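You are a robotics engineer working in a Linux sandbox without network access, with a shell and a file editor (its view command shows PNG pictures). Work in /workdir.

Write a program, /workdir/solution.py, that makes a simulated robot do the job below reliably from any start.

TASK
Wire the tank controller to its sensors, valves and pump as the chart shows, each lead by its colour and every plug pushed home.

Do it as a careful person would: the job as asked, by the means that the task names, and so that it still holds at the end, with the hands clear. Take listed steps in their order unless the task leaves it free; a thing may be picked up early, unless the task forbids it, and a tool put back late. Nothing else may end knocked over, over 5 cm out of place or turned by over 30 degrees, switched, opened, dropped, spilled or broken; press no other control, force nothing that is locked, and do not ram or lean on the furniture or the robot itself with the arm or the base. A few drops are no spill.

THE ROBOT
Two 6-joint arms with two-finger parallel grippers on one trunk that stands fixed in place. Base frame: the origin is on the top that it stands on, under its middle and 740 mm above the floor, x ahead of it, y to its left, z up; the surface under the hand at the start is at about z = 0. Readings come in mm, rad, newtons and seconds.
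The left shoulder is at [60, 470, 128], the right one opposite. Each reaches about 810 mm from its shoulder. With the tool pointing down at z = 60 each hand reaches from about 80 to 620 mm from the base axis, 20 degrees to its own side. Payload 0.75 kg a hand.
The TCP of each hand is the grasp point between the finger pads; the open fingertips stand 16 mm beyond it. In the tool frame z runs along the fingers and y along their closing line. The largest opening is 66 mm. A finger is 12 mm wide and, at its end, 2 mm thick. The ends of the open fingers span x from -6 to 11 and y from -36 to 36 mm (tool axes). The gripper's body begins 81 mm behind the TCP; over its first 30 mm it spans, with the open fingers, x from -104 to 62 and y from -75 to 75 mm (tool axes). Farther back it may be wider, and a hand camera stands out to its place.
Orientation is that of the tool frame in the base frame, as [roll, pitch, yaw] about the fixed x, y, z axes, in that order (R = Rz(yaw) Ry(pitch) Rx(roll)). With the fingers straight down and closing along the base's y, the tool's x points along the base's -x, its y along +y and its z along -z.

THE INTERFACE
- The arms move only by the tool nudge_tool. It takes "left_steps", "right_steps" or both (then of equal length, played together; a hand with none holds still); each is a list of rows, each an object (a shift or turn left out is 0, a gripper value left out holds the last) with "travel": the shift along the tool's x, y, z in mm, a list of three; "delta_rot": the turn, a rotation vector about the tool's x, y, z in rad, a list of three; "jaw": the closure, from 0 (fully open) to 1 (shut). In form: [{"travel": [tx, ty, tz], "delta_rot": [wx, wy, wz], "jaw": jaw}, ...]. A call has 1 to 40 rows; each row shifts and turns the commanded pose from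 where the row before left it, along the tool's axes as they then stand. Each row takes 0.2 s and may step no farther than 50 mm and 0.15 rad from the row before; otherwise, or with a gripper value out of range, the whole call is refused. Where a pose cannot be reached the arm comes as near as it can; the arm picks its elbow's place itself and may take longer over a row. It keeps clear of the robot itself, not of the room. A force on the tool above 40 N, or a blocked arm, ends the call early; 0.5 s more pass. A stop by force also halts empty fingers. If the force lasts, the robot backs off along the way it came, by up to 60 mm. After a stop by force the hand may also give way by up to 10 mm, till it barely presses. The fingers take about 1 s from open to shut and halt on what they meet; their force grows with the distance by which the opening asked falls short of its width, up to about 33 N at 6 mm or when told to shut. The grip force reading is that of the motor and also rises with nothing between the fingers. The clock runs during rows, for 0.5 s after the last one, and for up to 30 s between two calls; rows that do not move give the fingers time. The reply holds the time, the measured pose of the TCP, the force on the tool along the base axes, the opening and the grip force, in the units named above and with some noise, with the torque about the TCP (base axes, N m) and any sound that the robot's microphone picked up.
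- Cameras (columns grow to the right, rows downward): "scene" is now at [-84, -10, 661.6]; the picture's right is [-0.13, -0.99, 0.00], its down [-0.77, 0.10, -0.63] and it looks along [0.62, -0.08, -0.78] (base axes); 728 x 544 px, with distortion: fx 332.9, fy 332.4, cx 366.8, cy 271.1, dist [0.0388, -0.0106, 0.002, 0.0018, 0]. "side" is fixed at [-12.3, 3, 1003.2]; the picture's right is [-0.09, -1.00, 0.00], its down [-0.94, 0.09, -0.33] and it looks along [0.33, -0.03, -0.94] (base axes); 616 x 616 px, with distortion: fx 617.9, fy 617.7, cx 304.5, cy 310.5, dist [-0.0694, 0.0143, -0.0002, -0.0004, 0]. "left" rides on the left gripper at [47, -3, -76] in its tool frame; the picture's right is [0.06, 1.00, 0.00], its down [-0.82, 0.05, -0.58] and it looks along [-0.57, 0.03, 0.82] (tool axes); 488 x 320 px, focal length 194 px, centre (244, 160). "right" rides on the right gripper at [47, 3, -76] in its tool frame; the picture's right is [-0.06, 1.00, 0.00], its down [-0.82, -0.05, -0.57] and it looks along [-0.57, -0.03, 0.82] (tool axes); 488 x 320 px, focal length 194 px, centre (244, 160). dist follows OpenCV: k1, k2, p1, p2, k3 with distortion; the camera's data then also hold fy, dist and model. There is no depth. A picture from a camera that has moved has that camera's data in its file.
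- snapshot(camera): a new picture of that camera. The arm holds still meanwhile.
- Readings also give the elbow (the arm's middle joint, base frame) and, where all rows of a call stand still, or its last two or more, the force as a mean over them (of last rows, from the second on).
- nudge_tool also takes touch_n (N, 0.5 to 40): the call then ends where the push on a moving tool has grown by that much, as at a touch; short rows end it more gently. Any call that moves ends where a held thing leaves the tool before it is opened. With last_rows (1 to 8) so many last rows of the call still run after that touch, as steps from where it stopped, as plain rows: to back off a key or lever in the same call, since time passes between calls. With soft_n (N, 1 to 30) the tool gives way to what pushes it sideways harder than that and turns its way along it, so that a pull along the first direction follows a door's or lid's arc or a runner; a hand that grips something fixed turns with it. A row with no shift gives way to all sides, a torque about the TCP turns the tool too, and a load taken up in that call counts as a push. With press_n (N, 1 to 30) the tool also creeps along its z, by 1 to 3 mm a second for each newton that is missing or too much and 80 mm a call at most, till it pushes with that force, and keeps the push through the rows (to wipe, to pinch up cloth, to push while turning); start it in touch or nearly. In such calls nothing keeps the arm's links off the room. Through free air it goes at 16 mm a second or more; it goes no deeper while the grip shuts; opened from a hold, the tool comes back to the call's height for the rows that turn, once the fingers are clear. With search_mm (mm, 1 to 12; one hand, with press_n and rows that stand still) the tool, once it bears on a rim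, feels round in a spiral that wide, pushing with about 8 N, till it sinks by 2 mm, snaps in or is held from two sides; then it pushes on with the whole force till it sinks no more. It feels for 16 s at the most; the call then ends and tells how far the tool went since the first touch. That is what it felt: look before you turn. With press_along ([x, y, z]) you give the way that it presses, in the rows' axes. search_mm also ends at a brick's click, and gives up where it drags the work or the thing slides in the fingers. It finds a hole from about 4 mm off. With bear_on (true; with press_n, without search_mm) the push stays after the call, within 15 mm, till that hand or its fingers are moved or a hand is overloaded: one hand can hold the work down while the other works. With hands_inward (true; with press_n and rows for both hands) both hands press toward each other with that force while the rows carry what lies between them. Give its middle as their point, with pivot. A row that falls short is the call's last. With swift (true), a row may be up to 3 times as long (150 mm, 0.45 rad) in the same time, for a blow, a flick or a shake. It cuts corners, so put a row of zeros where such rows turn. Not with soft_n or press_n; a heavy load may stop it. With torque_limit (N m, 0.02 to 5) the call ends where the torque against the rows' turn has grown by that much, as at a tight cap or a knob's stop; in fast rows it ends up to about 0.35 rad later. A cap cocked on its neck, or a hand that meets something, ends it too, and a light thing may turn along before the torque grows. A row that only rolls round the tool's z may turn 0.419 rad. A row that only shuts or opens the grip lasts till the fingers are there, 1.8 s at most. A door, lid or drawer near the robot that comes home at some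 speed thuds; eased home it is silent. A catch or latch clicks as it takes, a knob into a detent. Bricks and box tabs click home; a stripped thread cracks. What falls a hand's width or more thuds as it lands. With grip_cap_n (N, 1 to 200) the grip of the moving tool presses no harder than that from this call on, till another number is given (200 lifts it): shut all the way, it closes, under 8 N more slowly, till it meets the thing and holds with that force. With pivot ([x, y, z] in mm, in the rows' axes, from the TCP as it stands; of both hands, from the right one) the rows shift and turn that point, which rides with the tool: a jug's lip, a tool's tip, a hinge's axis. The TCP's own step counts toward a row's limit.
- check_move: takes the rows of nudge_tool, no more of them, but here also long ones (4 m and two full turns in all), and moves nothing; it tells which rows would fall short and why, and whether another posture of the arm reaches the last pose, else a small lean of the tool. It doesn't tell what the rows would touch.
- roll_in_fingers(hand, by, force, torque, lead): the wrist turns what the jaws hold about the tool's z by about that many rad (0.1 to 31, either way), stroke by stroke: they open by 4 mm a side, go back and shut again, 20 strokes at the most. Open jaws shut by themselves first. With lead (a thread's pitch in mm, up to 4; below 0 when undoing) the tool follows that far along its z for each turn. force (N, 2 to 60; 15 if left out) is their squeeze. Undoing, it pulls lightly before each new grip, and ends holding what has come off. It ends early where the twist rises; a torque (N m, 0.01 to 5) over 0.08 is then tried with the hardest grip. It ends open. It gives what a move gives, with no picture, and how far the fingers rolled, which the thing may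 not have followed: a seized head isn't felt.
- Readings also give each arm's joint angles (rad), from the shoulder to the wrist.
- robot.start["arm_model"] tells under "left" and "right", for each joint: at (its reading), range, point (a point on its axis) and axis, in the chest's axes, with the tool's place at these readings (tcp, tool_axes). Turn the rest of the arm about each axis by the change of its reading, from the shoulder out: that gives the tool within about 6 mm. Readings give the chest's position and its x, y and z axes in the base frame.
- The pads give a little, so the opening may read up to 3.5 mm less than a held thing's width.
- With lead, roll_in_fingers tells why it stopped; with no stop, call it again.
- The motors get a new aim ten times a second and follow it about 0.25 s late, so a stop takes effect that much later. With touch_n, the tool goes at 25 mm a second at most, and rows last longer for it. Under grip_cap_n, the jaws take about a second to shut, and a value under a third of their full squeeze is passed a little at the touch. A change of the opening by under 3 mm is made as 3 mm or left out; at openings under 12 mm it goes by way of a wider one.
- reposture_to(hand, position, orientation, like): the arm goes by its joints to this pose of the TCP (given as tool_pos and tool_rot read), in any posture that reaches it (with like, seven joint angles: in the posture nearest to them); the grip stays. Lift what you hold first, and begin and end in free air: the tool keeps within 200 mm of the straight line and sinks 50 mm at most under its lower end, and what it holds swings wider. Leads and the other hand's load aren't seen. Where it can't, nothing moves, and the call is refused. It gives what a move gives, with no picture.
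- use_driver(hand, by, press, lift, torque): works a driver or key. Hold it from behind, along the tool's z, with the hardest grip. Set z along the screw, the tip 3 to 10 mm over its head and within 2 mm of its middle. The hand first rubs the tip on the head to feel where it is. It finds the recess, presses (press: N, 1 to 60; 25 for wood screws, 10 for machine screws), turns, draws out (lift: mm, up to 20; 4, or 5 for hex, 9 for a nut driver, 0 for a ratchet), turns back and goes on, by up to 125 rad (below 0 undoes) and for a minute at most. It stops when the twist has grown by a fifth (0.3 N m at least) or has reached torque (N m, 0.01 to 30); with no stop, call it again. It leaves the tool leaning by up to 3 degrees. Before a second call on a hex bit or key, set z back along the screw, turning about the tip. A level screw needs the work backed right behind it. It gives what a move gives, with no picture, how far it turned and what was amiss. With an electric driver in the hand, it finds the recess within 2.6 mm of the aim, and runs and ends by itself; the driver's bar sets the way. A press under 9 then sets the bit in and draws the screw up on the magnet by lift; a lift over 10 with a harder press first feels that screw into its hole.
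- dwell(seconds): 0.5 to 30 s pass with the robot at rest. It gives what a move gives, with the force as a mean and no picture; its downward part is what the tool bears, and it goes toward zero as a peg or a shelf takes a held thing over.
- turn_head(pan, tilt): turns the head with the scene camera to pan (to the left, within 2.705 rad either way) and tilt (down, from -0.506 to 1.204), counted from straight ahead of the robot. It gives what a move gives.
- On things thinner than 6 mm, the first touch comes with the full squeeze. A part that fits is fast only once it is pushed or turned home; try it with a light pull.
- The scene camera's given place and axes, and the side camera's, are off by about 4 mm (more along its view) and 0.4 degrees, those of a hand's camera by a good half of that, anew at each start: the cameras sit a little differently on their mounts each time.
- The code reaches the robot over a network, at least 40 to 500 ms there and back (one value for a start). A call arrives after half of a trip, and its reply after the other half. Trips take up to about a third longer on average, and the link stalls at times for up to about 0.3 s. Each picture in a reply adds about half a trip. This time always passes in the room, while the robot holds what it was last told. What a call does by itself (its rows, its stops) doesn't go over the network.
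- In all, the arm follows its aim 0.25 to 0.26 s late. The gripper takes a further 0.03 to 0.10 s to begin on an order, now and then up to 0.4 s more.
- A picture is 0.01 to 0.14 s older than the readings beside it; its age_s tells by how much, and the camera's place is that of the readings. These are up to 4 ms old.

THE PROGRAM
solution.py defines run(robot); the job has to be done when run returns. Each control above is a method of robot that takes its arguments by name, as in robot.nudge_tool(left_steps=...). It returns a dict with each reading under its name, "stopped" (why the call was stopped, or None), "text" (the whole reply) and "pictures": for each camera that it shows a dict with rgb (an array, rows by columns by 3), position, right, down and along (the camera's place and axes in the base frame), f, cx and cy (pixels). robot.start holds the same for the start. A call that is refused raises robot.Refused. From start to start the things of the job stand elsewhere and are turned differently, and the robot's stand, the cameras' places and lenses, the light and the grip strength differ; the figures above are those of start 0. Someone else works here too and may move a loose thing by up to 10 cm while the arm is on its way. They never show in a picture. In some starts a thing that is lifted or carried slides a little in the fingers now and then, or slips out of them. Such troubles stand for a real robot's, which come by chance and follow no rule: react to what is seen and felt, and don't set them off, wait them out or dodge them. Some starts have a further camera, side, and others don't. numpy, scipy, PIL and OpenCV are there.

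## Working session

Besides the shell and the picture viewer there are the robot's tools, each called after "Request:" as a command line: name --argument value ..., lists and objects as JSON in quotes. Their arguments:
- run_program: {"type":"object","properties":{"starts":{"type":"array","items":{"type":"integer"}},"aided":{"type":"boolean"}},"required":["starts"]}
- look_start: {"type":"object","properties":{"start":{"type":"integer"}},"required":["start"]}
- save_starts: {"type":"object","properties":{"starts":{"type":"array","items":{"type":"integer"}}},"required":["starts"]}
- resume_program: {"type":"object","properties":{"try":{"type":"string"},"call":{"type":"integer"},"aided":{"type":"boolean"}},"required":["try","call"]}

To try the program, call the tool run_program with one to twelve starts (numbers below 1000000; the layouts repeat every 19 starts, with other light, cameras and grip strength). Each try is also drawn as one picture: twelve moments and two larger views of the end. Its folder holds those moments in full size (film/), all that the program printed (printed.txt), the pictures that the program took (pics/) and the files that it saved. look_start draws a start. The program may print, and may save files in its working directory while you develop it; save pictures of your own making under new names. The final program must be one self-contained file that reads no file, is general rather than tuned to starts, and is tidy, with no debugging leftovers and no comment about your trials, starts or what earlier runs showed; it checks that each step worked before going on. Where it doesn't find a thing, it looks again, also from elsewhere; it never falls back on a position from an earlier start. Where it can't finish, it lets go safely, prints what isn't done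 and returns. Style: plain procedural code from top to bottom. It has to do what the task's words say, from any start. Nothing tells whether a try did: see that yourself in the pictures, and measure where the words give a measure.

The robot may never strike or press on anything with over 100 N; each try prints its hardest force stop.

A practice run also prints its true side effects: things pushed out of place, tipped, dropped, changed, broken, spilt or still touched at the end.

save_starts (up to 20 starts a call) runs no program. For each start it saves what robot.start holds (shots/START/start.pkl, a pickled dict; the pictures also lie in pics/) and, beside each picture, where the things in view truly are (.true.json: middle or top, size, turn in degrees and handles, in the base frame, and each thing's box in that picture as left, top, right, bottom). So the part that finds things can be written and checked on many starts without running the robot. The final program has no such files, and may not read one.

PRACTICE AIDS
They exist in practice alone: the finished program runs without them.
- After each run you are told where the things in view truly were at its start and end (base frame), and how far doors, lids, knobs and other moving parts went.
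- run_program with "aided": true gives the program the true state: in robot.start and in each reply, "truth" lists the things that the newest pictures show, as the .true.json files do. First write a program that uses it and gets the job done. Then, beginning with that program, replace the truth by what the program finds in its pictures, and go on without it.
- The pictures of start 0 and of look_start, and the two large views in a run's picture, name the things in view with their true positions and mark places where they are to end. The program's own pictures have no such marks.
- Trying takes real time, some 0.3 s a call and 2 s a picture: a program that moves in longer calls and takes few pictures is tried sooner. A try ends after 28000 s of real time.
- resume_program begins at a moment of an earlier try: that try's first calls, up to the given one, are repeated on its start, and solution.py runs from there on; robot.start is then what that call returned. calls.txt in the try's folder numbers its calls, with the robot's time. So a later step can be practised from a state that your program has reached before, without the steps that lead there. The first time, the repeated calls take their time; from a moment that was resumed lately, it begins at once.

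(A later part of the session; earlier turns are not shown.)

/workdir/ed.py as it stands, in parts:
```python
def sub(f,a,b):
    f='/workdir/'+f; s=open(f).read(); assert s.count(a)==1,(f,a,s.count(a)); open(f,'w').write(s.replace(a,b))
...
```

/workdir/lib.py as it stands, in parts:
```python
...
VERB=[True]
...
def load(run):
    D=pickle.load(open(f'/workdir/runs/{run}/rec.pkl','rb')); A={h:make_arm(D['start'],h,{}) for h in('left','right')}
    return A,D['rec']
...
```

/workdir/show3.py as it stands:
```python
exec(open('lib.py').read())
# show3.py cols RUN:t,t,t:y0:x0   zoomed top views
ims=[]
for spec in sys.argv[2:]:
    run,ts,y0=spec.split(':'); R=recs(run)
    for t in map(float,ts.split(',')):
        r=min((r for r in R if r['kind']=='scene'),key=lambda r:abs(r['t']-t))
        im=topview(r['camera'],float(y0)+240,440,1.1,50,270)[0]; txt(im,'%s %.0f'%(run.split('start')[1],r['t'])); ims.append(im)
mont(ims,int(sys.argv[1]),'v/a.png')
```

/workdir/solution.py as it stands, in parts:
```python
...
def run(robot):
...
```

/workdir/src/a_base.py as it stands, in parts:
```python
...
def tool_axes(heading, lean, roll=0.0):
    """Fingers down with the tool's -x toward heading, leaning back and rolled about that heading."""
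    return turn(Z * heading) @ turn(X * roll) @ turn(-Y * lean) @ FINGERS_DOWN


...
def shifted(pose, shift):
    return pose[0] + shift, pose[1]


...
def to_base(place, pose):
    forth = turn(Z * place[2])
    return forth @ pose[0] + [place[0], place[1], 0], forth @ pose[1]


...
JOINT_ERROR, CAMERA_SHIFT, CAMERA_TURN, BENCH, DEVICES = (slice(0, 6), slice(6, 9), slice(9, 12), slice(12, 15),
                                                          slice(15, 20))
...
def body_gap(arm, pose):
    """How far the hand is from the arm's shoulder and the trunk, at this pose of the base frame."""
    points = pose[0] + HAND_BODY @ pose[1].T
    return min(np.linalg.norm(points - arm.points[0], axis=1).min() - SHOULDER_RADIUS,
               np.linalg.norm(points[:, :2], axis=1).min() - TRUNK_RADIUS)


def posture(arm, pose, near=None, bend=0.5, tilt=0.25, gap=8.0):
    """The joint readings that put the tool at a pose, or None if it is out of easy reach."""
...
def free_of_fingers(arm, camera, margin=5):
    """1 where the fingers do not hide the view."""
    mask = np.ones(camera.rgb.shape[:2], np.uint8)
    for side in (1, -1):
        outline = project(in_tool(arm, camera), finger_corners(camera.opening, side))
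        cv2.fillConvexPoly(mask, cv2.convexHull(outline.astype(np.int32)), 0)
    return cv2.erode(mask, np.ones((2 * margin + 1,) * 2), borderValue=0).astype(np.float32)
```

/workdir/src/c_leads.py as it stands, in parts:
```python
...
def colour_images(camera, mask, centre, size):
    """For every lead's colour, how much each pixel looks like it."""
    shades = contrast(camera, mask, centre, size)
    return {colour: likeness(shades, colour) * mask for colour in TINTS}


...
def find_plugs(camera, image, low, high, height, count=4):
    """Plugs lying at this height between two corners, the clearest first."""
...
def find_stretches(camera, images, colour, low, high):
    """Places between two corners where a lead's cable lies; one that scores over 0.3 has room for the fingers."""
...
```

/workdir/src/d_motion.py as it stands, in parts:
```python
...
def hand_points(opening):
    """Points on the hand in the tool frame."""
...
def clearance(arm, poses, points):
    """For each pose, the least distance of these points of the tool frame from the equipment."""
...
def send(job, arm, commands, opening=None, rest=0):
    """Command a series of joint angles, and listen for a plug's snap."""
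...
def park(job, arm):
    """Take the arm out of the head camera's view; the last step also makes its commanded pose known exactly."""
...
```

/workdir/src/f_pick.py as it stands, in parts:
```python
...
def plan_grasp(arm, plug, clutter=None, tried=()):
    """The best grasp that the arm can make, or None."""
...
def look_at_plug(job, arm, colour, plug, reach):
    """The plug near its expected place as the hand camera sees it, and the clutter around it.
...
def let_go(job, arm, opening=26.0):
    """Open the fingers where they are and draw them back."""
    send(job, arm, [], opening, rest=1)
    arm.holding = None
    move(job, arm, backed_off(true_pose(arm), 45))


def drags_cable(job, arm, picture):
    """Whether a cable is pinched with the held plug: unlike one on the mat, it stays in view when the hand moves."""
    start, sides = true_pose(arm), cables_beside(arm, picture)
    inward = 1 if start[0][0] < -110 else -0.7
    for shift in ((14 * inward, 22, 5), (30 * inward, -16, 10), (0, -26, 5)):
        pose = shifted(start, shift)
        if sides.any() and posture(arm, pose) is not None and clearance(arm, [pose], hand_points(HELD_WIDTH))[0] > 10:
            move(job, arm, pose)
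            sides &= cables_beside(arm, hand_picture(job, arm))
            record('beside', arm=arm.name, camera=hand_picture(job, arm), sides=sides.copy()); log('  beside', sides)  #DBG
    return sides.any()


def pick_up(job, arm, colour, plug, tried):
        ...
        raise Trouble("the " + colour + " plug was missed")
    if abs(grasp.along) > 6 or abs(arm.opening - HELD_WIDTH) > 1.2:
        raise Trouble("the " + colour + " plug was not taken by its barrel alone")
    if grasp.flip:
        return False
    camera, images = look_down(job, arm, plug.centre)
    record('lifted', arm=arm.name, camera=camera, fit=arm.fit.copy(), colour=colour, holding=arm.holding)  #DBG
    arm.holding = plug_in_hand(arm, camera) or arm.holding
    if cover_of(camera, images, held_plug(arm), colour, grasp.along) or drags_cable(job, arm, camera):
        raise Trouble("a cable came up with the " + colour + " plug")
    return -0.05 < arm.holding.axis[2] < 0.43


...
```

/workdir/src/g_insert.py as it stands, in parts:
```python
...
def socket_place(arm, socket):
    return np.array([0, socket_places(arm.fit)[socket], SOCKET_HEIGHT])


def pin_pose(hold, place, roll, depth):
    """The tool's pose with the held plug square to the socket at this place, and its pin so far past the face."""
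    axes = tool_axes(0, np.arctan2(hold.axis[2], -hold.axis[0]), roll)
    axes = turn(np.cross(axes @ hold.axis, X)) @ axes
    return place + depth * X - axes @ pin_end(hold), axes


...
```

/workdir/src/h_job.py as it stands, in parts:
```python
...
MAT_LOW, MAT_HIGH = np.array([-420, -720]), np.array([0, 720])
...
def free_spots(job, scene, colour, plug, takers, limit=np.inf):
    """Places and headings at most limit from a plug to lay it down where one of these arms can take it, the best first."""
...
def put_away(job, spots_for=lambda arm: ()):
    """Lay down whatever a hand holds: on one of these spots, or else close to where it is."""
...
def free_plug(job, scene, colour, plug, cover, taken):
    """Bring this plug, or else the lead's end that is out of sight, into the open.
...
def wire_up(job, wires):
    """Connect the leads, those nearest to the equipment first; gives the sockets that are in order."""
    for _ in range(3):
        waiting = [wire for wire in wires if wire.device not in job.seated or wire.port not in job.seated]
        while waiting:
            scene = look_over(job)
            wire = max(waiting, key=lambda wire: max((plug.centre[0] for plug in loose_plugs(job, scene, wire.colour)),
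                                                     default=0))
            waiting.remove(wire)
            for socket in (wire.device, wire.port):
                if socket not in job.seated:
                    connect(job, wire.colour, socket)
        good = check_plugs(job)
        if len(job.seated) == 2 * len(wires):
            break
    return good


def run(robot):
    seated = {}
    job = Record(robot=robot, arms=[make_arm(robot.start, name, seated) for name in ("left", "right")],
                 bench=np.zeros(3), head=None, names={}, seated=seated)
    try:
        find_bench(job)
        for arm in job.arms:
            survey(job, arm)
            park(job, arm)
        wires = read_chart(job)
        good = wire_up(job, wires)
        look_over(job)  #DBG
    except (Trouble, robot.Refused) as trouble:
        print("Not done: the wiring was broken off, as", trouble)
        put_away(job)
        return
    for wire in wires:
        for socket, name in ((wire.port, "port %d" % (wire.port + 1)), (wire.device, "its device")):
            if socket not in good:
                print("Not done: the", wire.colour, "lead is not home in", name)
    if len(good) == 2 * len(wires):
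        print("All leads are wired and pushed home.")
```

```bash
cd /workdir; python3 - <<'EOF'
from ed import *
sub('src/f_pick.py','''    send(job, arm, [], opening, rest=1)
    arm.holding = None
''','''    for _ in range(3):
        send(job, arm, [], opening, rest=1)
        if arm.opening > opening - 5:
            break
    arm.holding = None
''')
sub('src/f_pick.py','''    return sides.any()
''','''    return sides.sum() == 1
''')
sub('src/f_pick.py','''grasp.along) or drags_cable(job, arm, camera):''','''grasp.along) or (len(tried) < 5 and drags_cable(job, arm, camera)):''')
sub('src/h_job.py','''        put_away(job)
        return
''','''        with suppress(Trouble, robot.Refused):
            put_away(job)
            for arm in job.arms:
                park(job, arm)
        return
''')
EOF
cat > t27.py <<'EOF'
exec(open('lib.py').read())
# offline: looks at plugs with the new code, and freeing in start 12
import collections
VERB[0]=False
class Rob: pass
n=collections.Counter()
for run in('018_start3','018_start9','018_start2','018_start7'):
    A,R=load(run)
    for r in R:
        if r['kind']=='plug':
            a=A[r['arm']]; a.fit=r['fit']; c=r['camera']
            def look_down(job,arm,centre): return c,colour_images(c,free_of_fingers(arm,c,1),centre,70)
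            try:
                p,cl=look_at_plug(None,a,r['colour'],r['expected'],25 if c.opening<50 else 110); g=plan_grasp(a,p,cl)
                if not r['found'] or any(cl.covers.values()): print(run,'%.0f'%r['t'],r['colour'],len(r['found']),(p.centre-r['expected'].centre).round(1),cl.covers,g and g.along)
                n['ok']+=1
            except Trouble as e: print(run,'%.0f'%r['t'],e)
print(n)
A,R=load('018_start12')
for r in R:
    if r['kind']=='fit': A[r['arm']].fit=r['fit']
VERB[0]=True
def pull_cable(*a): pass
for r in R:
    if r['kind']=='scene' and (403<r['t']<409 or 429<r['t']<460):
        sc=r['camera']; sc.images=colour_images(sc,np.ones(sc.rgb.shape[:2],np.float32),-150*X,250)
        job=Record(arms=list(A.values()),bench=r['bench'],seated=r['seated'])
        for a in job.arms: a.seated=job.seated
        print(r['t'],[(p.centre.round(),round(p.score,2)) for p in find_plugs(sc,sc.images['green'],MAT_LOW,MAT_HIGH,BARREL_RADIUS)])
        t=time.time()
        try: free_plug(job,sc,'green',None,None,[])
        except Trouble as e: print(e)
        print('%.1fs'%(time.time()-t))
print(find_stretches(sc,sc.images,'green',np.array([-400,650]),np.array([-380,700])))
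t=time.time(); print(next(free_spots(job,sc,'green',Record(centre=np.array([-100,-150,7.]),axis=Y),job.arms,70)),time.time()-t)
EOF
python3 t27.py; python3 show3.py 2 018_start12:404,483:-150
```

```text
018_start3 150 white 0 [-0.  -0.2 -0.5] {0: None, -4: None, 3: None, 13: None, -16: None} 0
018_start3 164 white 0 [-0.1 -0.6  0.1] {0: None, -4: None, 3: None, 13: None, -16: None} 0
018_start3 178 white 0 [ 0.1 -0.3  0.5] {0: None, -4: None, 3: None, 13: None, -16: None} 0
018_start3 489 green 2 [0.1 1.7 0.5] {0: 'red', -4: 'red', 3: 'red', 13: None, -16: 'red'} 13
018_start9 71 white 0 [-0.1  0.4  0. ] {0: None, -4: None, 3: None, 13: None, -16: None} 0
018_start7 237 green 2 [ 1.  -1.8  2. ] {0: 'white', -4: 'white', 3: 'white', 13: None, -16: None} -16
018_start7 269 green 3 [-1.1 -2.2  0.2] {0: 'white', -4: None, 3: 'white', 13: None, -16: None} -4
Counter({'ok': 103})
404.2 [(array([   8., -207.,    7.]), np.float64(0.8)), (array([ -10., -208.,    7.]), np.float64(0.43)), (array([ -60., -182.,    7.]), np.float64(0.28)), (array([-24., 220.,   7.]), np.float64(0.27))]
  FREE green right [ -78.  -136.     2.5] [-22.96 -55.43   0.  ] 0.5
0.5s
405.7 [(array([   8., -210.,    7.]), np.float64(0.78)), (array([ -36., -204.,    7.]), np.float64(0.4)), (array([ -72., -164.,    7.]), np.float64(0.31)), (array([-26., 218.,   7.]), np.float64(0.28))]
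  FREE green right [ -80.  -128.     2.5] [ -0. -90.   0.] 0.6
0.7s
407.2 [(array([   6., -207.,    7.]), np.float64(0.77)), (array([ -10., -208.,    7.]), np.float64(0.47)), (array([ -36., -202.,    7.]), np.float64(0.35)), (array([-30., 218.,   7.]), np.float64(0.31))]
  FREE green right [ -78.  -138.     2.5] [ -0. -90.   0.] -3.1
0.2s
408.8 [(array([   8., -207.,    7.]), np.float64(0.79)), (array([-27., 220.,   7.]), np.float64(0.36)), (array([ -86., -127.,    7.]), np.float64(0.31)), (array([-101.,  -85.,    7.]), np.float64(0.28))]
  FREE green right [ -78.  -136.     2.5] [ -0. -90.   0.] 1.4
0.7s
429.4 [(array([   8., -207.,    7.]), np.float64(0.78)), (array([ -10., -208.,    7.]), np.float64(0.46)), (array([-27., 216.,   7.]), np.float64(0.29)), (array([ -88., -127.,    7.]), np.float64(0.28))]
  FREE green right [ -80.  -132.     2.5] [ -0. -90.   0.] -2.0
0.3s
430.9 [(array([   8., -207.,    7.]), np.float64(0.81)), (array([ -36., -202.,    7.]), np.float64(0.39)), (array([-28., 220.,   7.]), np.float64(0.35)), (array([ -86., -128.,    7.]), np.float64(0.33))]
  FREE green right [ -80.  -136.     2.5] [ -0. -90.   0.] -1.6
0.5s
453.7 [(array([   8., -209.,    7.]), np.float64(0.74)), (array([-52., 171.,   7.]), np.float64(0.57)), (array([ -35., -222.,    7.]), np.float64(0.39))]
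the green plug cannot be freed
0.1s
[]
(array([ -70, -160]), np.float64(1.5707963267948966)) 0.02816605567932129
```

View /workdir/v/a.png

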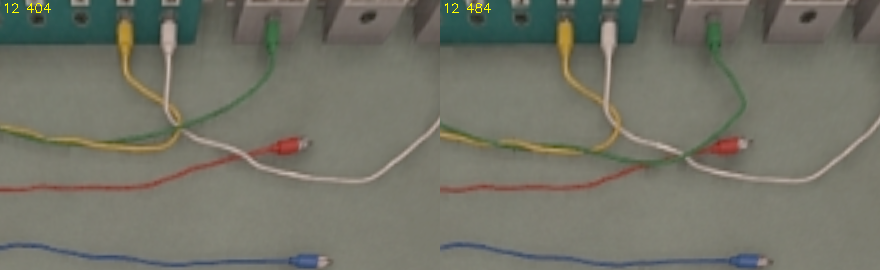

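```bash
cd /workdir; python3 build.py 1300
```

```text
1735 lines
```

Request:
run_program --starts '[10,13,15,17,18,19,20,23,24,26,27,31]' --aided true

```text
start 10: the program ran to its end; ended at 1300 s after 782 calls; force stops 2, the hardest at 40 N; side effects: none; picture: runs/020_start10/film.png
truly, at the start (base frame, mm): blue lead middle [246.0, 302.0, 3.0]; blue plug middle [215.0, 547.0, 7.0], turned 179.0 degrees; blue plug middle [249.0, 56.0, 7.0], turned 162.0 degrees; yellow lead middle [151.0, 39.0, 3.0]; yellow plug middle [168.0, 285.0, 7.0], turned 170.0 degrees; yellow plug middle [134.0, -208.0, 7.0], turned 170.0 degrees; green lead middle [293.0, 216.0, 3.0]; green plug middle [295.0, 462.0, 7.0], turned 172.0 degrees; green plug middle [290.0, -31.0, 7.0], turned 169.0 degrees; red lead middle [224.0, 70.0, 3.0]; red plug middle [221.0, 317.0, 7.0], turned 166.0 degrees; red plug middle [227.0, -176.0, 7.0], turned 175.0 degrees; white lead middle [272.0, 86.0, 3.0]; white plug middle [261.0, 333.0, 7.0], turned 178.0 degrees; white plug middle [283.0, -160.0, 7.0], turned 173.0 degrees; rail stops carton middle [490.0, -536.0, 23.0], turned -87.0 degrees
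truly, at the end (base frame, mm): blue lead middle [125.0, 180.0, 12.0]; blue plug middle [111.0, 217.0, 8.0], turned -157.0 degrees; blue plug middle [305.0, 176.0, 40.0], turned -92.0 degrees; yellow lead middle [190.0, 198.0, 17.0]; yellow plug middle [305.0, 330.0, 40.0], turned 80.0 degrees; yellow plug middle [306.0, 84.0, 40.0], turned 96.0 degrees; green lead middle [198.0, 66.0, 17.0]; green plug middle [305.0, 222.0, 40.0], turned 84.0 degrees; green plug middle [306.0, -70.0, 40.0], turned 92.0 degrees; red lead middle [200.0, -27.0, 16.0]; red plug middle [306.0, 130.0, 40.0], turned -89.0 degrees; red plug middle [306.0, -170.0, 40.0], turned -154.0 degrees; white lead middle [204.0, -115.0, 17.0]; white plug middle [305.0, 38.0, 39.0], turned 47.0 degrees; white plug middle [306.0, -270.0, 40.0], turned 92.0 degrees; rail stops carton middle [490.0, -536.0, 23.0], turned -87.0 degrees
EXCEPTION ^^^^^^^^^^^^^^
  File "solution.py", line 765, in send
    reply = job.robot.nudge_tool(**{arm.name + "_steps": rows[first:first + 40]})
  File "solution.py", line 1725, in call
    if ST['t']>CAP: raise TimeoutError('dev cap')
                    ^^^^^^^^^^^^^^^^^^^^^^^^^^^^^
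TimeoutError: dev cap

start 13: the program ran to its end; ended at 659 s after 430 calls; force stops 0; side effects: none; picture: runs/020_start13/film.png
truly, at the start (base frame, mm): blue lead middle [226.0, 139.0, 3.0]; blue plug middle [227.0, 385.0, 7.0], turned 172.0 degrees; blue plug middle [220.0, -106.0, 7.0], turned -176.0 degrees; yellow lead middle [233.0, -62.0, 4.0]; yellow plug middle [192.0, 182.0, 7.0], turned -10.0 degrees; yellow plug middle [270.0, -306.0, 7.0], turned -179.0 degrees; green lead middle [288.0, 45.0, 4.0]; green plug middle [278.0, 291.0, 7.0], turned 1.0 degrees; green plug middle [292.0, -202.0, 7.0], turned -178.0 degrees; red lead middle [277.0, 48.0, 4.0]; red plug middle [330.0, 286.0, 7.0], turned 173.0 degrees; red plug middle [217.0, -190.0, 7.0], turned -146.0 degrees; white lead middle [382.0, 116.0, 3.0]; white plug middle [385.0, 363.0, 7.0], turned 174.0 degrees; white plug middle [378.0, -131.0, 7.0], turned 171.0 degrees; wiring chart middle [635.0, 20.0, 187.0], turned -90.0 degrees
truly, at the end (base frame, mm): blue lead middle [294.0, 208.0, 20.0]; blue plug middle [405.0, 350.0, 40.0], turned -103.0 degrees; blue plug middle [406.0, 76.0, 40.0], turned 61.0 degrees; yellow lead middle [289.0, 103.0, 18.0]; yellow plug middle [406.0, 230.0, 40.0], turned -88.0 degrees; yellow plug middle [406.0, -16.0, 40.0], turned -90.0 degrees; green lead middle [298.0, -24.0, 18.0]; green plug middle [406.0, 122.0, 39.0], turned -88.0 degrees; green plug middle [406.0, -170.0, 40.0], turned -90.0 degrees; red lead middle [299.0, -111.0, 17.0]; red plug middle [406.0, 30.0, 39.0], turned 41.0 degrees; red plug middle [405.0, -269.0, 40.0], turned 149.0 degrees; white lead middle [302.0, -220.0, 17.0]; white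 plug middle [406.0, -62.0, 40.0], turned -87.0 degrees; white plug middle [406.0, -370.0, 40.0], turned -166.0 degrees; rail stops carton middle [590.0, -636.0, 23.0], turned -87.0 degrees
All leads are wired and pushed home.

start 15: the program ran to its end; ended at 627 s after 410 calls; force stops 0; side effects: none; picture: runs/020_start15/film.png
truly, at the start (base frame, mm): blue lead middle [206.0, 58.0, 3.0]; blue plug middle [172.0, 303.0, 7.0], turned 174.0 degrees; blue plug middle [240.0, -186.0, 8.0], turned -83.0 degrees; yellow lead middle [240.0, -52.0, 3.0]; yellow plug middle [271.0, 193.0, 7.0], turned 170.0 degrees; yellow plug middle [209.0, -297.0, 7.0], turned 168.0 degrees; green lead middle [328.0, 179.0, 3.0]; green plug middle [373.0, 422.0, 7.0], turned 163.0 degrees; green plug middle [284.0, -64.0, 7.0], turned 163.0 degrees; red lead middle [316.0, -45.0, 3.0]; red plug middle [319.0, 202.0, 8.0], turned -92.0 degrees; red plug middle [313.0, -292.0, 7.0], turned 16.0 degrees; white lead middle [375.0, 41.0, 3.0]; white plug middle [388.0, 287.0, 7.0], turned 172.0 degrees; white plug middle [362.0, -206.0, 7.0], turned 169.0 degrees; wiring chart middle [634.0, 20.0, 187.0], turned -90.0 degrees
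truly, at the end (base frame, mm): blue lead middle [295.0, 213.0, 20.0]; blue plug middle [406.0, 350.0, 40.0], turned -90.0 degrees; blue plug middle [405.0, 76.0, 40.0], turned -87.0 degrees; yellow lead middle [307.0, 109.0, 19.0]; yellow plug middle [406.0, 230.0, 40.0], turned -78.0 degrees; yellow plug middle [406.0, -16.0, 40.0], turned -97.0 degrees; green lead middle [299.0, -30.0, 17.0]; green plug middle [406.0, 122.0, 40.0], turned -88.0 degrees; green plug middle [405.0, -171.0, 40.0], turned -122.0 degrees; red lead middle [300.0, -117.0, 16.0]; red plug middle [406.0, 30.0, 40.0], turned -90.0 degrees; red plug middle [406.0, -270.0, 40.0], turned -109.0 degrees; white lead middle [302.0, -219.0, 16.0]; white plug middle [406.0, -62.0, 40.0], turned -84.0 degrees; white plug middle [405.0, -370.0, 39.0], turned 178.0 degrees; rail stops carton middle [590.0, -636.0, 23.0], turned -87.0 degrees
All leads are wired and pushed home.

start 17: the program ran to its end; ended at 519 s after 380 calls; force stops 0; side effects: none; picture: runs/020_start17/film.png
truly, at the start (base frame, mm): blue lead middle [211.0, 93.0, 3.0]; blue plug middle [211.0, 339.0, 7.0], turned 164.0 degrees; blue plug middle [223.0, -152.0, 7.0], turned 149.0 degrees; yellow lead middle [213.0, 75.0, 4.0]; yellow plug middle [249.0, 319.0, 7.0], turned 170.0 degrees; yellow plug middle [181.0, -169.0, 7.0], turned 171.0 degrees; green lead middle [306.0, 119.0, 4.0]; green plug middle [314.0, 364.0, 7.0], turned 127.0 degrees; green plug middle [304.0, -126.0, 7.0], turned -179.0 degrees; red lead middle [286.0, 20.0, 4.0]; red plug middle [325.0, 264.0, 7.0], turned -13.0 degrees; red plug middle [259.0, -224.0, 7.0], turned 176.0 degrees; white lead middle [363.0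, 76.0, 3.0]; white plug middle [366.0, 323.0, 7.0], turned 174.0 degrees; white plug middle [360.0, -171.0, 7.0], turned 172.0 degrees; wiring chart middle [635.0, 70.0, 187.0], turned -90.0 degrees
truly, at the end (base frame, mm): blue lead middle [294.0, 260.0, 19.0]; blue plug middle [406.0, 400.0, 40.0], turned 134.0 degrees; blue plug middle [406.0, 126.0, 40.0], turned -87.0 degrees; yellow lead middle [290.0, 153.0, 17.0]; yellow plug middle [406.0, 280.0, 40.0], turned 66.0 degrees; yellow plug middle [406.0, 34.0, 40.0], turned 98.0 degrees; green lead middle [314.0, 48.0, 17.0]; green plug middle [406.0, 172.0, 40.0], turned -88.0 degrees; green plug middle [406.0, -120.0, 40.0], turned 93.0 degrees; red lead middle [320.0, -87.0, 20.0]; red plug middle [406.0, 80.0, 40.0], turned -89.0 degrees; red plug middle [406.0, -220.0, 40.0], turned -91.0 degrees; white lead middle [304.0, -180.0, 19.0]; white plug middle [405.0, -13.0, 40.0], turned -87.0 degrees; white plug middle [405.0, -319.0, 40.0], turned 160.0 degrees; rail stops carton middle [590.0, -586.0, 23.0], turned -87.0 degrees
All leads are wired and pushed home.

start 18: the program ran to its end; ended at 699 s after 410 calls; force stops 0; side effects: none; picture: runs/020_start18/film.png
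truly, at the start (base frame, mm): blue lead middle [244.0, 120.0, 3.0]; blue plug middle [259.0, 366.0, 7.0], turned 173.0 degrees; blue plug middle [230.0, -126.0, 7.0], turned 179.0 degrees; yellow lead middle [242.0, -35.0, 4.0]; yellow plug middle [195.0, 207.0, 7.0], turned 17.0 degrees; yellow plug middle [291.0, -276.0, 7.0], turned -172.0 degrees; green lead middle [309.0, 50.0, 3.0]; green plug middle [326.0, 296.0, 7.0], turned 171.0 degrees; green plug middle [292.0, -196.0, 7.0], turned 168.0 degrees; red lead middle [344.0, -47.0, 5.0]; red plug middle [349.0, 199.0, 7.0], turned 3.0 degrees; red plug middle [334.0, -293.0, 7.0], turned -178.0 degrees; white lead middle [356.0, 121.0, 3.0]; white plug middle [352.0, 367.0, 7.0], turned 174.0 degrees; white plug middle [357.0, -126.0, 7.0], turned 159.0 degrees; wiring chart middle [635.0, 20.0, 187.0], turned -90.0 degrees
truly, at the end (base frame, mm): blue lead middle [294.0, 210.0, 18.0]; blue plug middle [406.0, 350.0, 40.0], turned 99.0 degrees; blue plug middle [406.0, 76.0, 40.0], turned -90.0 degrees; yellow lead middle [302.0, 76.0, 16.0]; yellow plug middle [405.0, 230.0, 40.0], turned 39.0 degrees; yellow plug middle [406.0, -16.0, 40.0], turned 19.0 degrees; green lead middle [319.0, -4.0, 23.0]; green plug middle [406.0, 122.0, 39.0], turned 70.0 degrees; green plug middle [405.0, -170.0, 39.0], turned 95.0 degrees; red lead middle [302.0, -127.0, 16.0]; red plug middle [406.0, 30.0, 40.0], turned -87.0 degrees; red plug middle [405.0, -269.0, 40.0], turned -105.0 degrees; white lead middle [321.0, -185.0, 23.0]; white plug middle [406.0, -62.0, 40.0], turned -87.0 degrees; white plug middle [405.0, -369.0, 39.0], turned 105.0 degrees; rail stops carton middle [590.0, -636.0, 23.0], turned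 -87.0 degrees
All leads are wired and pushed home.

start 19: the program ran to its end; ended at 483 s after 349 calls; force stops 0; side effects: none; picture: runs/020_start19/film.png
truly, at the start (base frame, mm): blue lead middle [187.0, -55.0, 3.0]; blue plug middle [149.0, 188.0, 7.0], turned -178.0 degrees; blue plug middle [226.0, -299.0, 7.0], turned -177.0 degrees; yellow lead middle [309.0, -96.0, 4.0]; yellow plug middle [255.0, 143.0, 7.0], turned -173.0 degrees; yellow plug middle [375.0, -331.0, 7.0], turned -173.0 degrees; green lead middle [283.0, 17.0, 4.0]; green plug middle [278.0, 261.0, 7.0], turned -176.0 degrees; green plug middle [296.0, -226.0, 7.0], turned -174.0 degrees; red lead middle [335.0, -108.0, 3.0]; red plug middle [348.0, 136.0, 7.0], turned 170.0 degrees; red plug middle [333.0, -349.0, 7.0], turned -171.0 degrees; white lead middle [372.0, 38.0, 3.0]; white plug middle [377.0, 284.0, 7.0], turned 169.0 degrees; white plug middle [393.0, -206.0, 7.0], turned -176.0 degrees; wiring chart middle [634.0, -30.0, 187.0], turned -90.0 degrees
truly, at the end (base frame, mm): blue lead middle [295.0, 159.0, 18.0]; blue plug middle [406.0, 300.0, 40.0], turned -86.0 degrees; blue plug middle [406.0, 26.0, 40.0], turned -40.0 degrees; yellow lead middle [312.0, 20.0, 17.0]; yellow plug middle [405.0, 180.0, 39.0], turned 58.0 degrees; yellow plug middle [405.0, -66.0, 39.0], turned -109.0 degrees; green lead middle [301.0, -73.0, 17.0]; green plug middle [406.0, 72.0, 40.0], turned -32.0 degrees; green plug middle [406.0, -220.0, 40.0], turned 97.0 degrees; red lead middle [301.0, -176.0, 15.0]; red plug middle [405.0, -20.0, 39.0], turned -84.0 degrees; red plug middle [406.0, -320.0, 40.0], turned -106.0 degrees; white lead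 middle [334.0, -235.0, 27.0]; white plug middle [406.0, -112.0, 40.0], turned 80.0 degrees; white plug middle [405.0, -419.0, 40.0], turned 86.0 degrees
All leads are wired and pushed home.

start 20: the program ran to its end; ended at 526 s after 378 calls; force stops 0; side effects: none; picture: runs/020_start20/film.png
truly, at the start (base frame, mm): blue lead middle [211.0, -119.0, 3.0]; blue plug middle [194.0, 127.0, 7.0], turned 177.0 degrees; blue plug middle [227.0, -366.0, 7.0], turned 177.0 degrees; yellow lead middle [269.0, -231.0, 3.0]; yellow plug middle [269.0, 16.0, 7.0], turned 173.0 degrees; yellow plug middle [268.0, -478.0, 7.0], turned 173.0 degrees; green lead middle [382.0, 33.0, 3.0]; green plug middle [383.0, 280.0, 7.0], turned 174.0 degrees; green plug middle [381.0, -214.0, 7.0], turned 172.0 degrees; red lead middle [293.0, -51.0, 3.0]; red plug middle [277.0, 195.0, 7.0], turned 172.0 degrees; red plug middle [308.0, -297.0, 7.0], turned 178.0 degrees; white lead middle [349.0, -69.0, 3.0]; white plug middle [331.0, 177.0, 7.0], turned 179.0 degrees; white plug middle [367.0, -315.0, 7.0], turned 176.0 degrees; wiring chart middle [635.0, -90.0, 187.0], turned -90.0 degrees
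truly, at the end (base frame, mm): blue lead middle [294.0, 110.0, 18.0]; blue plug middle [406.0, 250.0, 40.0], turned -91.0 degrees; blue plug middle [406.0, -24.0, 40.0], turned -90.0 degrees; yellow lead middle [290.0, 3.0, 18.0]; yellow plug middle [405.0, 130.0, 39.0], turned 54.0 degrees; yellow plug middle [405.0, -116.0, 41.0], turned -67.0 degrees; green lead middle [298.0, -126.0, 18.0]; green plug middle [406.0, 22.0, 40.0], turned -88.0 degrees; green plug middle [405.0, -270.0, 40.0], turned 91.0 degrees; red lead middle [299.0, -222.0, 18.0]; red plug middle [406.0, -70.0, 40.0], turned -91.0 degrees; red plug middle [406.0, -370.0, 40.0], turned -97.0 degrees; white lead middle [302.0, -321.0, 17.0]; white plug middle [406.0, -162.0, 40.0], turned -89.0 degrees; white plug middle [405.0, -470.0, 39.0], turned 97.0 degrees; tie mounts carton middle [590.0, 583.0, 15.0], turned -86.0 degrees
All leads are wired and pushed home.

start 23: the program ran to its end; ended at 531 s after 361 calls; force stops 0; side effects: none; picture: runs/020_start23/film.png
truly, at the start (base frame, mm): blue lead middle [201.0, -51.0, 3.0]; blue plug middle [218.0, 195.0, 7.0], turned 169.0 degrees; blue plug middle [185.0, -297.0, 7.0], turned 170.0 degrees; yellow lead middle [273.0, -23.0, 3.0]; yellow plug middle [258.0, 223.0, 7.0], turned 177.0 degrees; yellow plug middle [288.0, -269.0, 7.0], turned 177.0 degrees; green lead middle [337.0, 139.0, 4.0]; green plug middle [290.0, 381.0, 7.0], turned -170.0 degrees; green plug middle [382.0, -103.0, 8.0], turned -76.0 degrees; red lead middle [361.0, -23.0, 4.0]; red plug middle [390.0, 220.0, 7.0], turned 171.0 degrees; red plug middle [331.0, -266.0, 7.0], turned 157.0 degrees; white lead middle [357.0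, 19.0, 3.0]; white plug middle [346.0, 265.0, 7.0], turned 180.0 degrees; white plug middle [375.0, -226.0, 7.0], turned 174.0 degrees; wiring chart middle [633.0, 23.0, 187.0], turned -91.0 degrees
truly, at the end (base frame, mm): blue lead middle [294.0, 208.0, 19.0]; blue plug middle [406.0, 350.0, 40.0], turned 100.0 degrees; blue plug middle [405.0, 76.0, 39.0], turned -129.0 degrees; yellow lead middle [289.0, 103.0, 17.0]; yellow plug middle [406.0, 230.0, 40.0], turned -87.0 degrees; yellow plug middle [406.0, -16.0, 40.0], turned -93.0 degrees; green lead middle [299.0, -19.0, 19.0]; green plug middle [406.0, 122.0, 40.0], turned 144.0 degrees; green plug middle [405.0, -170.0, 39.0], turned -44.0 degrees; red lead middle [308.0, -128.0, 17.0]; red plug middle [405.0, 30.0, 40.0], turned -90.0 degrees; red plug middle [405.0, -270.0, 40.0], turned 102.0 degrees; white lead middle [305.0, -204.0, 16.0]; white plug middle [406.0, -62.0, 40.0], turned 63.0 degrees; white plug middle [405.0, -370.0, 40.0], turned 129.0 degrees; rail stops carton middle [590.0, -636.0, 23.0], turned -87.0 degrees
All leads are wired and pushed home.

start 24: the program ran to its end; ended at 538 s after 387 calls; force stops 0; side effects: none; picture: runs/020_start24/film.png
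truly, at the start (base frame, mm): blue lead middle [188.0, -4.0, 3.0]; blue plug middle [154.0, 240.0, 7.0], turned -179.0 degrees; blue plug middle [222.0, -248.0, 7.0], turned -178.0 degrees; yellow lead middle [279.0, -11.0, 3.0]; yellow plug middle [271.0, 236.0, 7.0], turned 175.0 degrees; yellow plug middle [286.0, -257.0, 7.0], turned 175.0 degrees; green lead middle [370.0, 157.0, 3.0]; green plug middle [365.0, 404.0, 7.0], turned 173.0 degrees; green plug middle [349.0, -88.0, 7.0], turned 150.0 degrees; red lead middle [325.0, 5.0, 3.0]; red plug middle [325.0, 252.0, 7.0], turned 168.0 degrees; red plug middle [324.0, -241.0, 7.0], turned 174.0 degrees; white lead middle [393.0, 27.0, 3.0]; white plug middle [398.0, 274.0, 7.0], turned 167.0 degrees; white plug middle [389.0, -220.0, 7.0], turned 165.0 degrees; wiring chart middle [631.0, 30.0, 187.0], turned -90.0 degrees
truly, at the end (base frame, mm): blue lead middle [294.0, 210.0, 18.0]; blue plug middle [406.0, 350.0, 40.0], turned 55.0 degrees; blue plug middle [406.0, 76.0, 40.0], turned 101.0 degrees; yellow lead middle [290.0, 104.0, 18.0]; yellow plug middle [406.0, 230.0, 40.0], turned 78.0 degrees; yellow plug middle [406.0, -16.0, 40.0], turned -91.0 degrees; green lead middle [299.0, -26.0, 16.0]; green plug middle [406.0, 122.0, 40.0], turned 19.0 degrees; green plug middle [406.0, -170.0, 40.0], turned 92.0 degrees; red lead middle [300.0, -121.0, 17.0]; red plug middle [405.0, 30.0, 40.0], turned -98.0 degrees; red plug middle [406.0, -270.0, 40.0], turned 118.0 degrees; white lead middle [304.0, -216.0, 20.0]; white plug middle [406.0, -62.0, 40.0], turned 90.0 degrees; white plug middle [406.0, -370.0, 40.0], turned 91.0 degrees; rail stops carton middle [590.0, -636.0, 23.0], turned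 -87.0 degrees
All leads are wired and pushed home.

start 26: the program ran to its end; ended at 874 s after 654 calls; force stops 0; side effects: none; picture: runs/020_start26/film.png
truly, at the start (base frame, mm): blue lead middle [195.0, -66.0, 3.0]; blue plug middle [230.0, 178.0, 7.0], turned 165.0 degrees; blue plug middle [161.0, -311.0, 7.0], turned 166.0 degrees; yellow lead middle [259.0, -154.0, 3.0]; yellow plug middle [278.0, 92.0, 7.0], turned 169.0 degrees; yellow plug middle [241.0, -400.0, 7.0], turned 169.0 degrees; green lead middle [297.0, -54.0, 3.0]; green plug middle [296.0, 193.0, 7.0], turned 175.0 degrees; green plug middle [297.0, -301.0, 7.0], turned 172.0 degrees; red lead middle [342.0, -212.0, 3.0]; red plug middle [335.0, 35.0, 7.0], turned 170.0 degrees; red plug middle [350.0, -458.0, 7.0], turned 176.0 degrees; white lead middle [371.0, 25.0, 3.0]; white plug middle [385.0, 271.0, 7.0], turned 172.0 degrees; white plug middle [358.0, -221.0, 7.0], turned 169.0 degrees; wiring chart middle [634.0, -44.0, 187.0], turned -90.0 degrees
truly, at the end (base frame, mm): blue lead middle [294.0, 110.0, 17.0]; blue plug middle [406.0, 250.0, 40.0], turned 82.0 degrees; blue plug middle [405.0, -24.0, 39.0], turned -99.0 degrees; yellow lead middle [289.0, 7.0, 17.0]; yellow plug middle [406.0, 130.0, 40.0], turned 87.0 degrees; yellow plug middle [406.0, -116.0, 40.0], turned -93.0 degrees; green lead middle [298.0, -128.0, 17.0]; green plug middle [406.0, 22.0, 40.0], turned -87.0 degrees; green plug middle [406.0, -270.0, 40.0], turned -109.0 degrees; red lead middle [301.0, -225.0, 17.0]; red plug middle [406.0, -70.0, 40.0], turned -88.0 degrees; red plug middle [405.0, -370.0, 40.0], turned -54.0 degrees; white lead middle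 [315.0, -315.0, 31.0]; white plug middle [405.0, -162.0, 39.0], turned -88.0 degrees; white plug middle [405.0, -469.0, 40.0], turned -92.0 degrees; tie mounts carton middle [590.0, 583.0, 15.0], turned -86.0 degrees
All leads are wired and pushed home.

start 27: the program ran to its end; ended at 480 s after 355 calls; force stops 0; side effects: none; picture: runs/020_start27/film.png
truly, at the start (base frame, mm): blue lead middle [140.0, -34.0, 3.0]; blue plug middle [176.0, 210.0, 7.0], turned 165.0 degrees; blue plug middle [104.0, -278.0, 7.0], turned 165.0 degrees; yellow lead middle [274.0, -245.0, 4.0]; yellow plug middle [197.0, -14.0, 7.0], turned -4.0 degrees; yellow plug middle [324.0, -482.0, 7.0], turned 26.0 degrees; green lead middle [230.0, -23.0, 3.0]; green plug middle [225.0, 223.0, 7.0], turned 178.0 degrees; green plug middle [238.0, -269.0, 7.0], turned -178.0 degrees; red lead middle [272.0, -132.0, 3.0]; red plug middle [272.0, 113.0, 7.0], turned -1.0 degrees; red plug middle [260.0, -377.0, 7.0], turned -174.0 degrees; white lead middle [335.0, -13.0, 3.0]; white plug middle [345.0, 234.0, 7.0], turned 172.0 degrees; white plug middle [326.0, -260.0, 7.0], turned 170.0 degrees; wiring chart middle [583.0, -83.0, 187.0], turned -89.0 degrees
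truly, at the end (base frame, mm): blue lead middle [244.0, 110.0, 19.0]; blue plug middle [356.0, 250.0, 40.0], turned -100.0 degrees; blue plug middle [356.0, -24.0, 41.0], turned -85.0 degrees; yellow lead middle [258.0, -26.0, 17.0]; yellow plug middle [356.0, 130.0, 40.0], turned -86.0 degrees; yellow plug middle [356.0, -116.0, 40.0], turned -89.0 degrees; green lead middle [248.0, -129.0, 18.0]; green plug middle [355.0, 22.0, 41.0], turned -95.0 degrees; green plug middle [355.0, -270.0, 39.0], turned 160.0 degrees; red lead middle [251.0, -223.0, 15.0]; red plug middle [356.0, -70.0, 40.0], turned 111.0 degrees; red plug middle [356.0, -370.0, 40.0], turned 99.0 degrees; white lead middle [278.0, -292.0, 25.0]; white plug middle [355.0, -162.0, 39.0], turned -87.0 degrees; white plug middle [355.0, -469.0, 40.0], turned 173.0 degrees; tie mounts carton middle [540.0, 583.0, 15.0], turned -86.0 degrees
All leads are wired and pushed home.

start 31: the program ran to its end; ended at 733 s after 467 calls; force stops 2, the hardest at 49 N; side effects: none; picture: runs/020_start31/film.png
truly, at the start (base frame, mm): blue lead middle [187.0, 25.0, 3.0]; blue plug middle [198.0, 272.0, 7.0], turned 171.0 degrees; blue plug middle [177.0, -221.0, 7.0], turned 171.0 degrees; yellow lead middle [372.0, -119.0, 5.0]; yellow plug middle [404.0, 124.0, 8.0], turned -9.0 degrees; yellow plug middle [347.0, -364.0, 8.0], turned 177.0 degrees; green lead middle [381.0, -48.0, 4.0]; green plug middle [390.0, 197.0, 8.0], turned -177.0 degrees; green plug middle [380.0, -291.0, 8.0], turned 9.0 degrees; red lead middle [288.0, 46.0, 3.0]; red plug middle [266.0, 292.0, 7.0], turned 173.0 degrees; red plug middle [309.0, -200.0, 7.0], turned 179.0 degrees;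 white lead middle [341.0, 98.0, 3.0]; white plug middle [338.0, 344.0, 7.0], turned 175.0 degrees; white plug middle [343.0, -149.0, 8.0], turned -5.0 degrees; wiring chart middle [633.0, -47.0, 187.0], turned -90.0 degrees
truly, at the end (base frame, mm): blue lead middle [294.0, 210.0, 18.0]; blue plug middle [405.0, 350.0, 40.0], turned 137.0 degrees; blue plug middle [406.0, 76.0, 40.0], turned -92.0 degrees; yellow lead middle [354.0, 65.0, 28.0]; yellow plug middle [405.0, 229.0, 40.0], turned -87.0 degrees; yellow plug middle [405.0, -16.0, 40.0], turned -91.0 degrees; green lead middle [324.0, -59.0, 24.0]; green plug middle [406.0, 122.0, 40.0], turned 91.0 degrees; green plug middle [405.0, -170.0, 40.0], turned 89.0 degrees; red lead middle [300.0, -122.0, 20.0]; red plug middle [406.0, 30.0, 40.0], turned -86.0 degrees; red plug middle [406.0, -270.0, 40.0], turned 70.0 degrees; white lead middle [317.0, -193.0, 23.0]; white plug middle [405.0, -61.0, 40.0], turned -90.0 degrees; white plug middle [406.0, -370.0, 40.0], turned -99.0 degrees; rail stops carton middle [590.0, -636.0, 23.0], turned -87.0 degrees
All leads are wired and pushed home.
```

```bash
cd /workdir; cat > summ2.py <<'EOF'
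# only the eventful lines of summ.py
import subprocess,sys,re
out=subprocess.run(['python3','summ.py']+sys.argv[1:],capture_output=True,text=True).stdout
for l in out.splitlines():
    if l.startswith('==') or re.search(r'TROUBLE|MISS|LAY|FREE|STOPf|thud|DROP|TRACE|reach',l) or (' che ' in l and len(l)>14):
        l=re.sub(r' h\d+/\.\d+| s\d e\(.*?\)|the | plug','',l); print(l[:260])
EOF
python3 summ2.py 020
```

```text
== 020_start10
 248 blu 5: w13.3 TROUBLE(there is no room to lay plug down) LAY
 277 blu 5: w13.3 TROUBLE(there is no room to lay plug down) LAY
 305 blu 5: w13.3 TROUBLE(there is no room to lay plug down) LAY
 332 blu 5: FREE blue left [-64. 354. 2.5] [ -0. -60. 0.] -32. STOPf PULL [-64. 354. 2.5] [ -0. -60. 0.] 15.9
 354 blu 5: w13.3 TROUBLE(there is no room to lay plug down) LAY
 381 blu 5: w13.3 TROUBLE(there is no room to lay plug down) LAY
 410 blu 5: w13.3 TROUBLE(there is no room to lay plug down) LAY
 436 blu 5: w13.3 TROUBLE(there is no room to lay plug down) LAY
 464 blu 5: FREE blue left [-62. 214. 2.5] [ 0. 180. 0.] -12.7 STOPf PULL [-62. 214. 2.5] [ 0. 180. 0.] 12.2
 485 blu 5: w13.3 TROUBLE(there is no room to lay plug down) LAY
 514 blu 5: w13.7 TROUBLE(there is no room to lay plug down) LAY
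 542 blu 5: w13.3 TROUBLE(there is no room to lay plug down) LAY
 658 red 2: w13.7 TROUBLE(a cable came up with red) LAY
 685 red 2: w14.1 TROUBLE(red was not taken by its barrel alone) LAY
 711 red 2: w13.7 TROUBLE(a cable came up with red) LAY
 749 red 2: FREE red left [-114. -60. 2.5] [-34.4 -83.1 0. ] - PULL [-114. -60. 2.5] [-34.4 -83.1 0. ] 2.2
 938 blu 5: TROUBLE(neither hand can get at plug)
 938 blu 5: FREE blue left [-204. 166. 2.5] [ -0. -60. 0.] -6. PULL [-202. 166. 2.5] [ -0. -60. 0.] 3.0
 965 blu 5: TROUBLE(neither hand can get at plug)
 965 blu 5: FREE blue left [-216. 132. 2.5] [ -49.7 -120.1 0.  PULL [-214. 132. 2.5] [ -49.7 -120.1 0. ] 2.6
 991 blu 5: w13.3 TROUBLE(there is no room to lay plug down) LAY
1016 blu 5: FREE blue left [-254. 80. 2.5] [-23. -55.4 0. ] -4 PULL [-254. 80. 2.5] [-23. -55.4 0. ] 2.2
1038 blu 5: w13.3 TROUBLE(there is no room to lay plug down) LAY
1064 blu 5: w13.3 TROUBLE(there is no room to lay plug down) LAY
1090 blu 5: w13.3 TROUBLE(there is no room to lay plug down) LAY
1116 blu 5: w13.3 TROUBLE(there is no room to lay plug down) LAY
1143 blu 5: FREE blue left [-290. 38. 2.5] [ 23. -55.4 0. ] -4 PULL [-290. 38. 2.5] [ 23. -55.4 0. ] 1.9
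1165 blu 5: w13.3 TROUBLE(there is no room to lay plug down) LAY
1250 blu 5: w14.4 TROUBLE(a cable came up with blue) LAY
1289 blu 5: TRACE
== 020_start13
 201 red 2: w13.8 TROUBLE(a cable came up with red) LAY
 233 red 2: w13.5 10>-1.5 MISS 10>4.2 18>7.8* 18>7.8*
 422 yel 3: w14.1 h-8/.75 TROUBLE(a cable came up with yellow) LAY
 459 yel 3: w15.7 TROUBLE(yellow was not taken by its barrel alone) LAY
== 020_start15
 228 red 8: w14.9 TROUBLE(red was not taken by its barrel alone) LAY
 378 yel 3: w0.0 TROUBLE(yellow was missed) DROP 0.0
 399 yel 3: w13.5 TROUBLE(a cable came up with yellow) LAY
 512 blu 1: w13.9 TROUBLE(a cable came up with blue) LAY
== 020_start17
  99 whi 4: w13.3 10>-2.2 MISS 10>2.2 18>3.8 STOPb 24>7.8* STOPb 24>7.8*
 147 red 8: w14.0 TROUBLE(a cable came up with red) LAY
== 020_start18
 267 gre 7: w15.8 TROUBLE(green was not taken by its barrel alone) LAY
 447 yel 3: w13.9 TROUBLE(a cable came up with yellow) LAY
 578 blu 1: w13.5 STOPf TROUBLE(left arm met something) DROP 0.0
== 020_start19
== 020_start20
 137 whi 9: w13.6 TROUBLE(white has shifted in fingers) LAY
 171 whi 9: w13.6 10>-1.4 MISS 10>2.8 18>7.5* 18>7.5*
== 020_start23
 145 whi 9: w13.6 10>-1.8 MISS 10>1.8 18>6.7* 18>6.7*
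== 020_start24
 181 gre 0: w13.4 TROUBLE(a cable came up with green) LAY
 287 red 2: w13.4 10>-0.9 MISS 10>2.6 18>3.7 STOPb 24>8.2* STOPb 24>8.3*
== 020_start26
  67 whi 9: w13.4 h-11/.64 h-8/.62 10>2.1 18>10.3 MISS 10>10.8 MISS 10>9.6 18>11.0 MISS 10>12.1 MISS TROUBLE(white does not go into its socket) LAY
 165 whi 9: w13.4 h-2/.76 LAY
 192 whi 9: w13.4 h-2/.82 LAY
 215 whi 9: w13.4 h-3/.72 LAY
 237 whi 9: w13.4 h-1/.76 LAY
 262 whi 9: w13.6 h-1/.74 TROUBLE(white has shifted in fingers) LAY
 293 whi 9: w13.4 LAY
 352 whi 4: w13.6 TROUBLE(a cable came up with white) LAY
 493 gre 7: w13.9 TROUBLE(a cable came up with green) LAY
 523 gre 7: w13.6 TROUBLE(a cable came up with green) LAY
 553 gre 7: w13.6 TROUBLE(a cable came up with green) LAY
 583 gre 7: FREE green left [-128. 152. 2.5] [-23. 55.4 0. ] 1 PULL [-130. 152. 2.5] [-23. 55.4 0. ] 13.6
== 020_start27
== 020_start31
  66 yel 6: TROUBLE(fingers cannot get at yellow)
  81 yel 6: FREE yellow right [ -50. -156. 2.5] [-120.1 -49.7  PULL [ -54. -174. 2.5] [-120.1 -49.7 0. ] 3.0
 105 yel 6: w13.5 TROUBLE(a cable came up with yellow) LAY
 356 gre 0: TROUBLE(neither hand can get at plug)
 356 gre 0: FREE green left [-84. -30. 2.5] [ -49.7 -120.1 0.  PULL [-90. -30. 2.5] [ -49.7 -120.1 0. ] 1.4 PARK TROUBLE STOPf PARK TROUBLE PARK TROUBLE
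 400 gre 0: FREE green right [-128. -122. 2.5] [ -0. -60. 0.]  PULL [-150. -122. 2.5] [ -0. -60. 0.] 0.0
 424 gre 0: w12.7 TROUBLE(a cable came up with green) LAY
 457 gre 0: FREE green right [-148. -152. 2.5] [ 68.9 -166.3 0 PULL [-160. -180. 2.5] [ 68.9 -166.3 0. ] 0.3 STOPf PARK TROUBLE
```

```bash
cd /workdir; grep -h " bench " runs/0{16,18,20}_start*/log.txt | cut -c14-32 | tr '\n' ';'; cat > t28.py <<'EOF'
exec(open('lib.py').read())
A,R=load('020_start10')
for r in R:
    if r['kind']=='fit': A[r['arm']].fit=r['fit']
a=A['left']; print(a.fit[BENCH])
for lean in(.26,.17,.08):
  hold=Record(centre=np.array([2.5,0,10.]),axis=tool_axes(0,lean).T@X)
  for roll in(0,.15,-.15,.3,-.3):
    out=[]
    for depth,rise in((8.3,0),(-9,0),(-16,0),(-24,0),(-32,0),(-40,0),(-52,0),(-26,28)):
        p=shifted(pin_pose(hold,socket_place(a,5),roll,depth),rise*Z); j=posture(a,p,gap=-99)
        out.append('%.0f/%.2f'%(body_gap(a,to_base(a.fit[BENCH],p)),j[2]))
    print(lean,roll,out,'%.1f'%clearance(a,[pin_pose(hold,socket_place(a,5),roll,8.3)],hand_points(22))[0])
EOF
python3 t28.py
```

```text
[412. -18.   0.] [ ;[416. -74.   0.] [ ;[428.  28.   0.] [ ;[364.  80.   0.] [ ;[322. 132.   0.] [ ;[370. -16.   0.] [ ;[412.  26.   0.] [ ;[412.  36.   0.] [ ;[376. -22.   0.] [ ;[416. -66.   0.] [ ;[428.  28.   0.] [ ;[422.  32.   0.] [ ;[372.  28.   0.] [ ;[418. -66.   0.] [ ;[376. -68.   0.] [ ;[380.  78.   0.] [ ;[322. 132.   0.] [ ;[412.  36.   0.] [ ;[426.  34.   0.] [ ;[424.  86.   0.] [ ;[420.  28.   0.] [ ;[420. -14.   0.] [ ;[420. -70.   0.] [ ;[430.  32.   0.] [ ;[420.  24.   0.] [ ;[420. -76.   0.] [ ;[370. -70.   0.] [ ;[420.  34.   0.] [ ;[322.62 131.01  -0.  ]
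0.26 0 ['60/2.57', '43/2.63', '37/2.65', '29/2.67', '21/2.69', '13/2.71', '2/2.74', '35/2.61'] 8.2
0.26 0.15 ['61/2.56', '44/2.61', '37/2.63', '30/2.66', '22/2.68', '14/2.70', '3/2.73', '36/2.60'] 8.1
0.26 -0.15 ['59/2.58', '43/2.63', '36/2.65', '28/2.68', '20/2.70', '13/2.72', '1/2.75', '34/2.62'] 8.1
0.26 0.3 ['62/2.54', '45/2.59', '38/2.61', '31/2.64', '23/2.66', '15/2.68', '4/2.71', '37/2.59'] 8.1
0.26 -0.3 ['59/2.58', '42/2.63', '36/2.65', '28/2.67', '20/2.70', '12/2.72', '1/2.75', '33/2.62'] 8.1
0.17 0 ['68/2.51', '51/2.56', '44/2.58', '36/2.61', '29/2.63', '21/2.65', '9/2.69', '42/2.55'] 5.1
0.17 0.15 ['69/2.50', '52/2.55', '45/2.57', '37/2.60', '29/2.62', '21/2.64', '10/2.67', '43/2.54'] 5.1
0.17 -0.15 ['68/2.52', '51/2.57', '44/2.59', '36/2.61', '28/2.64', '20/2.66', '8/2.69', '41/2.56'] 5.1
0.17 0.3 ['69/2.48', '53/2.53', '46/2.55', '38/2.58', '30/2.60', '22/2.62', '11/2.65', '45/2.53'] 5.0
0.17 -0.3 ['68/2.52', '51/2.57', '44/2.59', '36/2.61', '28/2.64', '20/2.66', '8/2.69', '40/2.56'] 5.0
0.08 0 ['75/2.45', '58/2.50', '52/2.52', '44/2.55', '36/2.57', '28/2.60', '17/2.63', '51/2.50'] 2.2
0.08 0.15 ['76/2.44', '59/2.49', '52/2.51', '44/2.54', '37/2.56', '29/2.58', '17/2.62', '52/2.49'] 2.2
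0.08 -0.15 ['75/2.45', '58/2.51', '51/2.53', '43/2.55', '35/2.58', '28/2.60', '16/2.64', '49/2.50'] 2.2
0.08 0.3 ['77/2.42', '60/2.47', '53/2.49', '46/2.52', '38/2.54', '30/2.56', '19/2.60', '53/2.47'] 2.1
0.08 -0.3 ['75/2.45', '58/2.51', '51/2.53', '43/2.55', '35/2.58', '27/2.60', '16/2.64', '49/2.51'] 2.1
```

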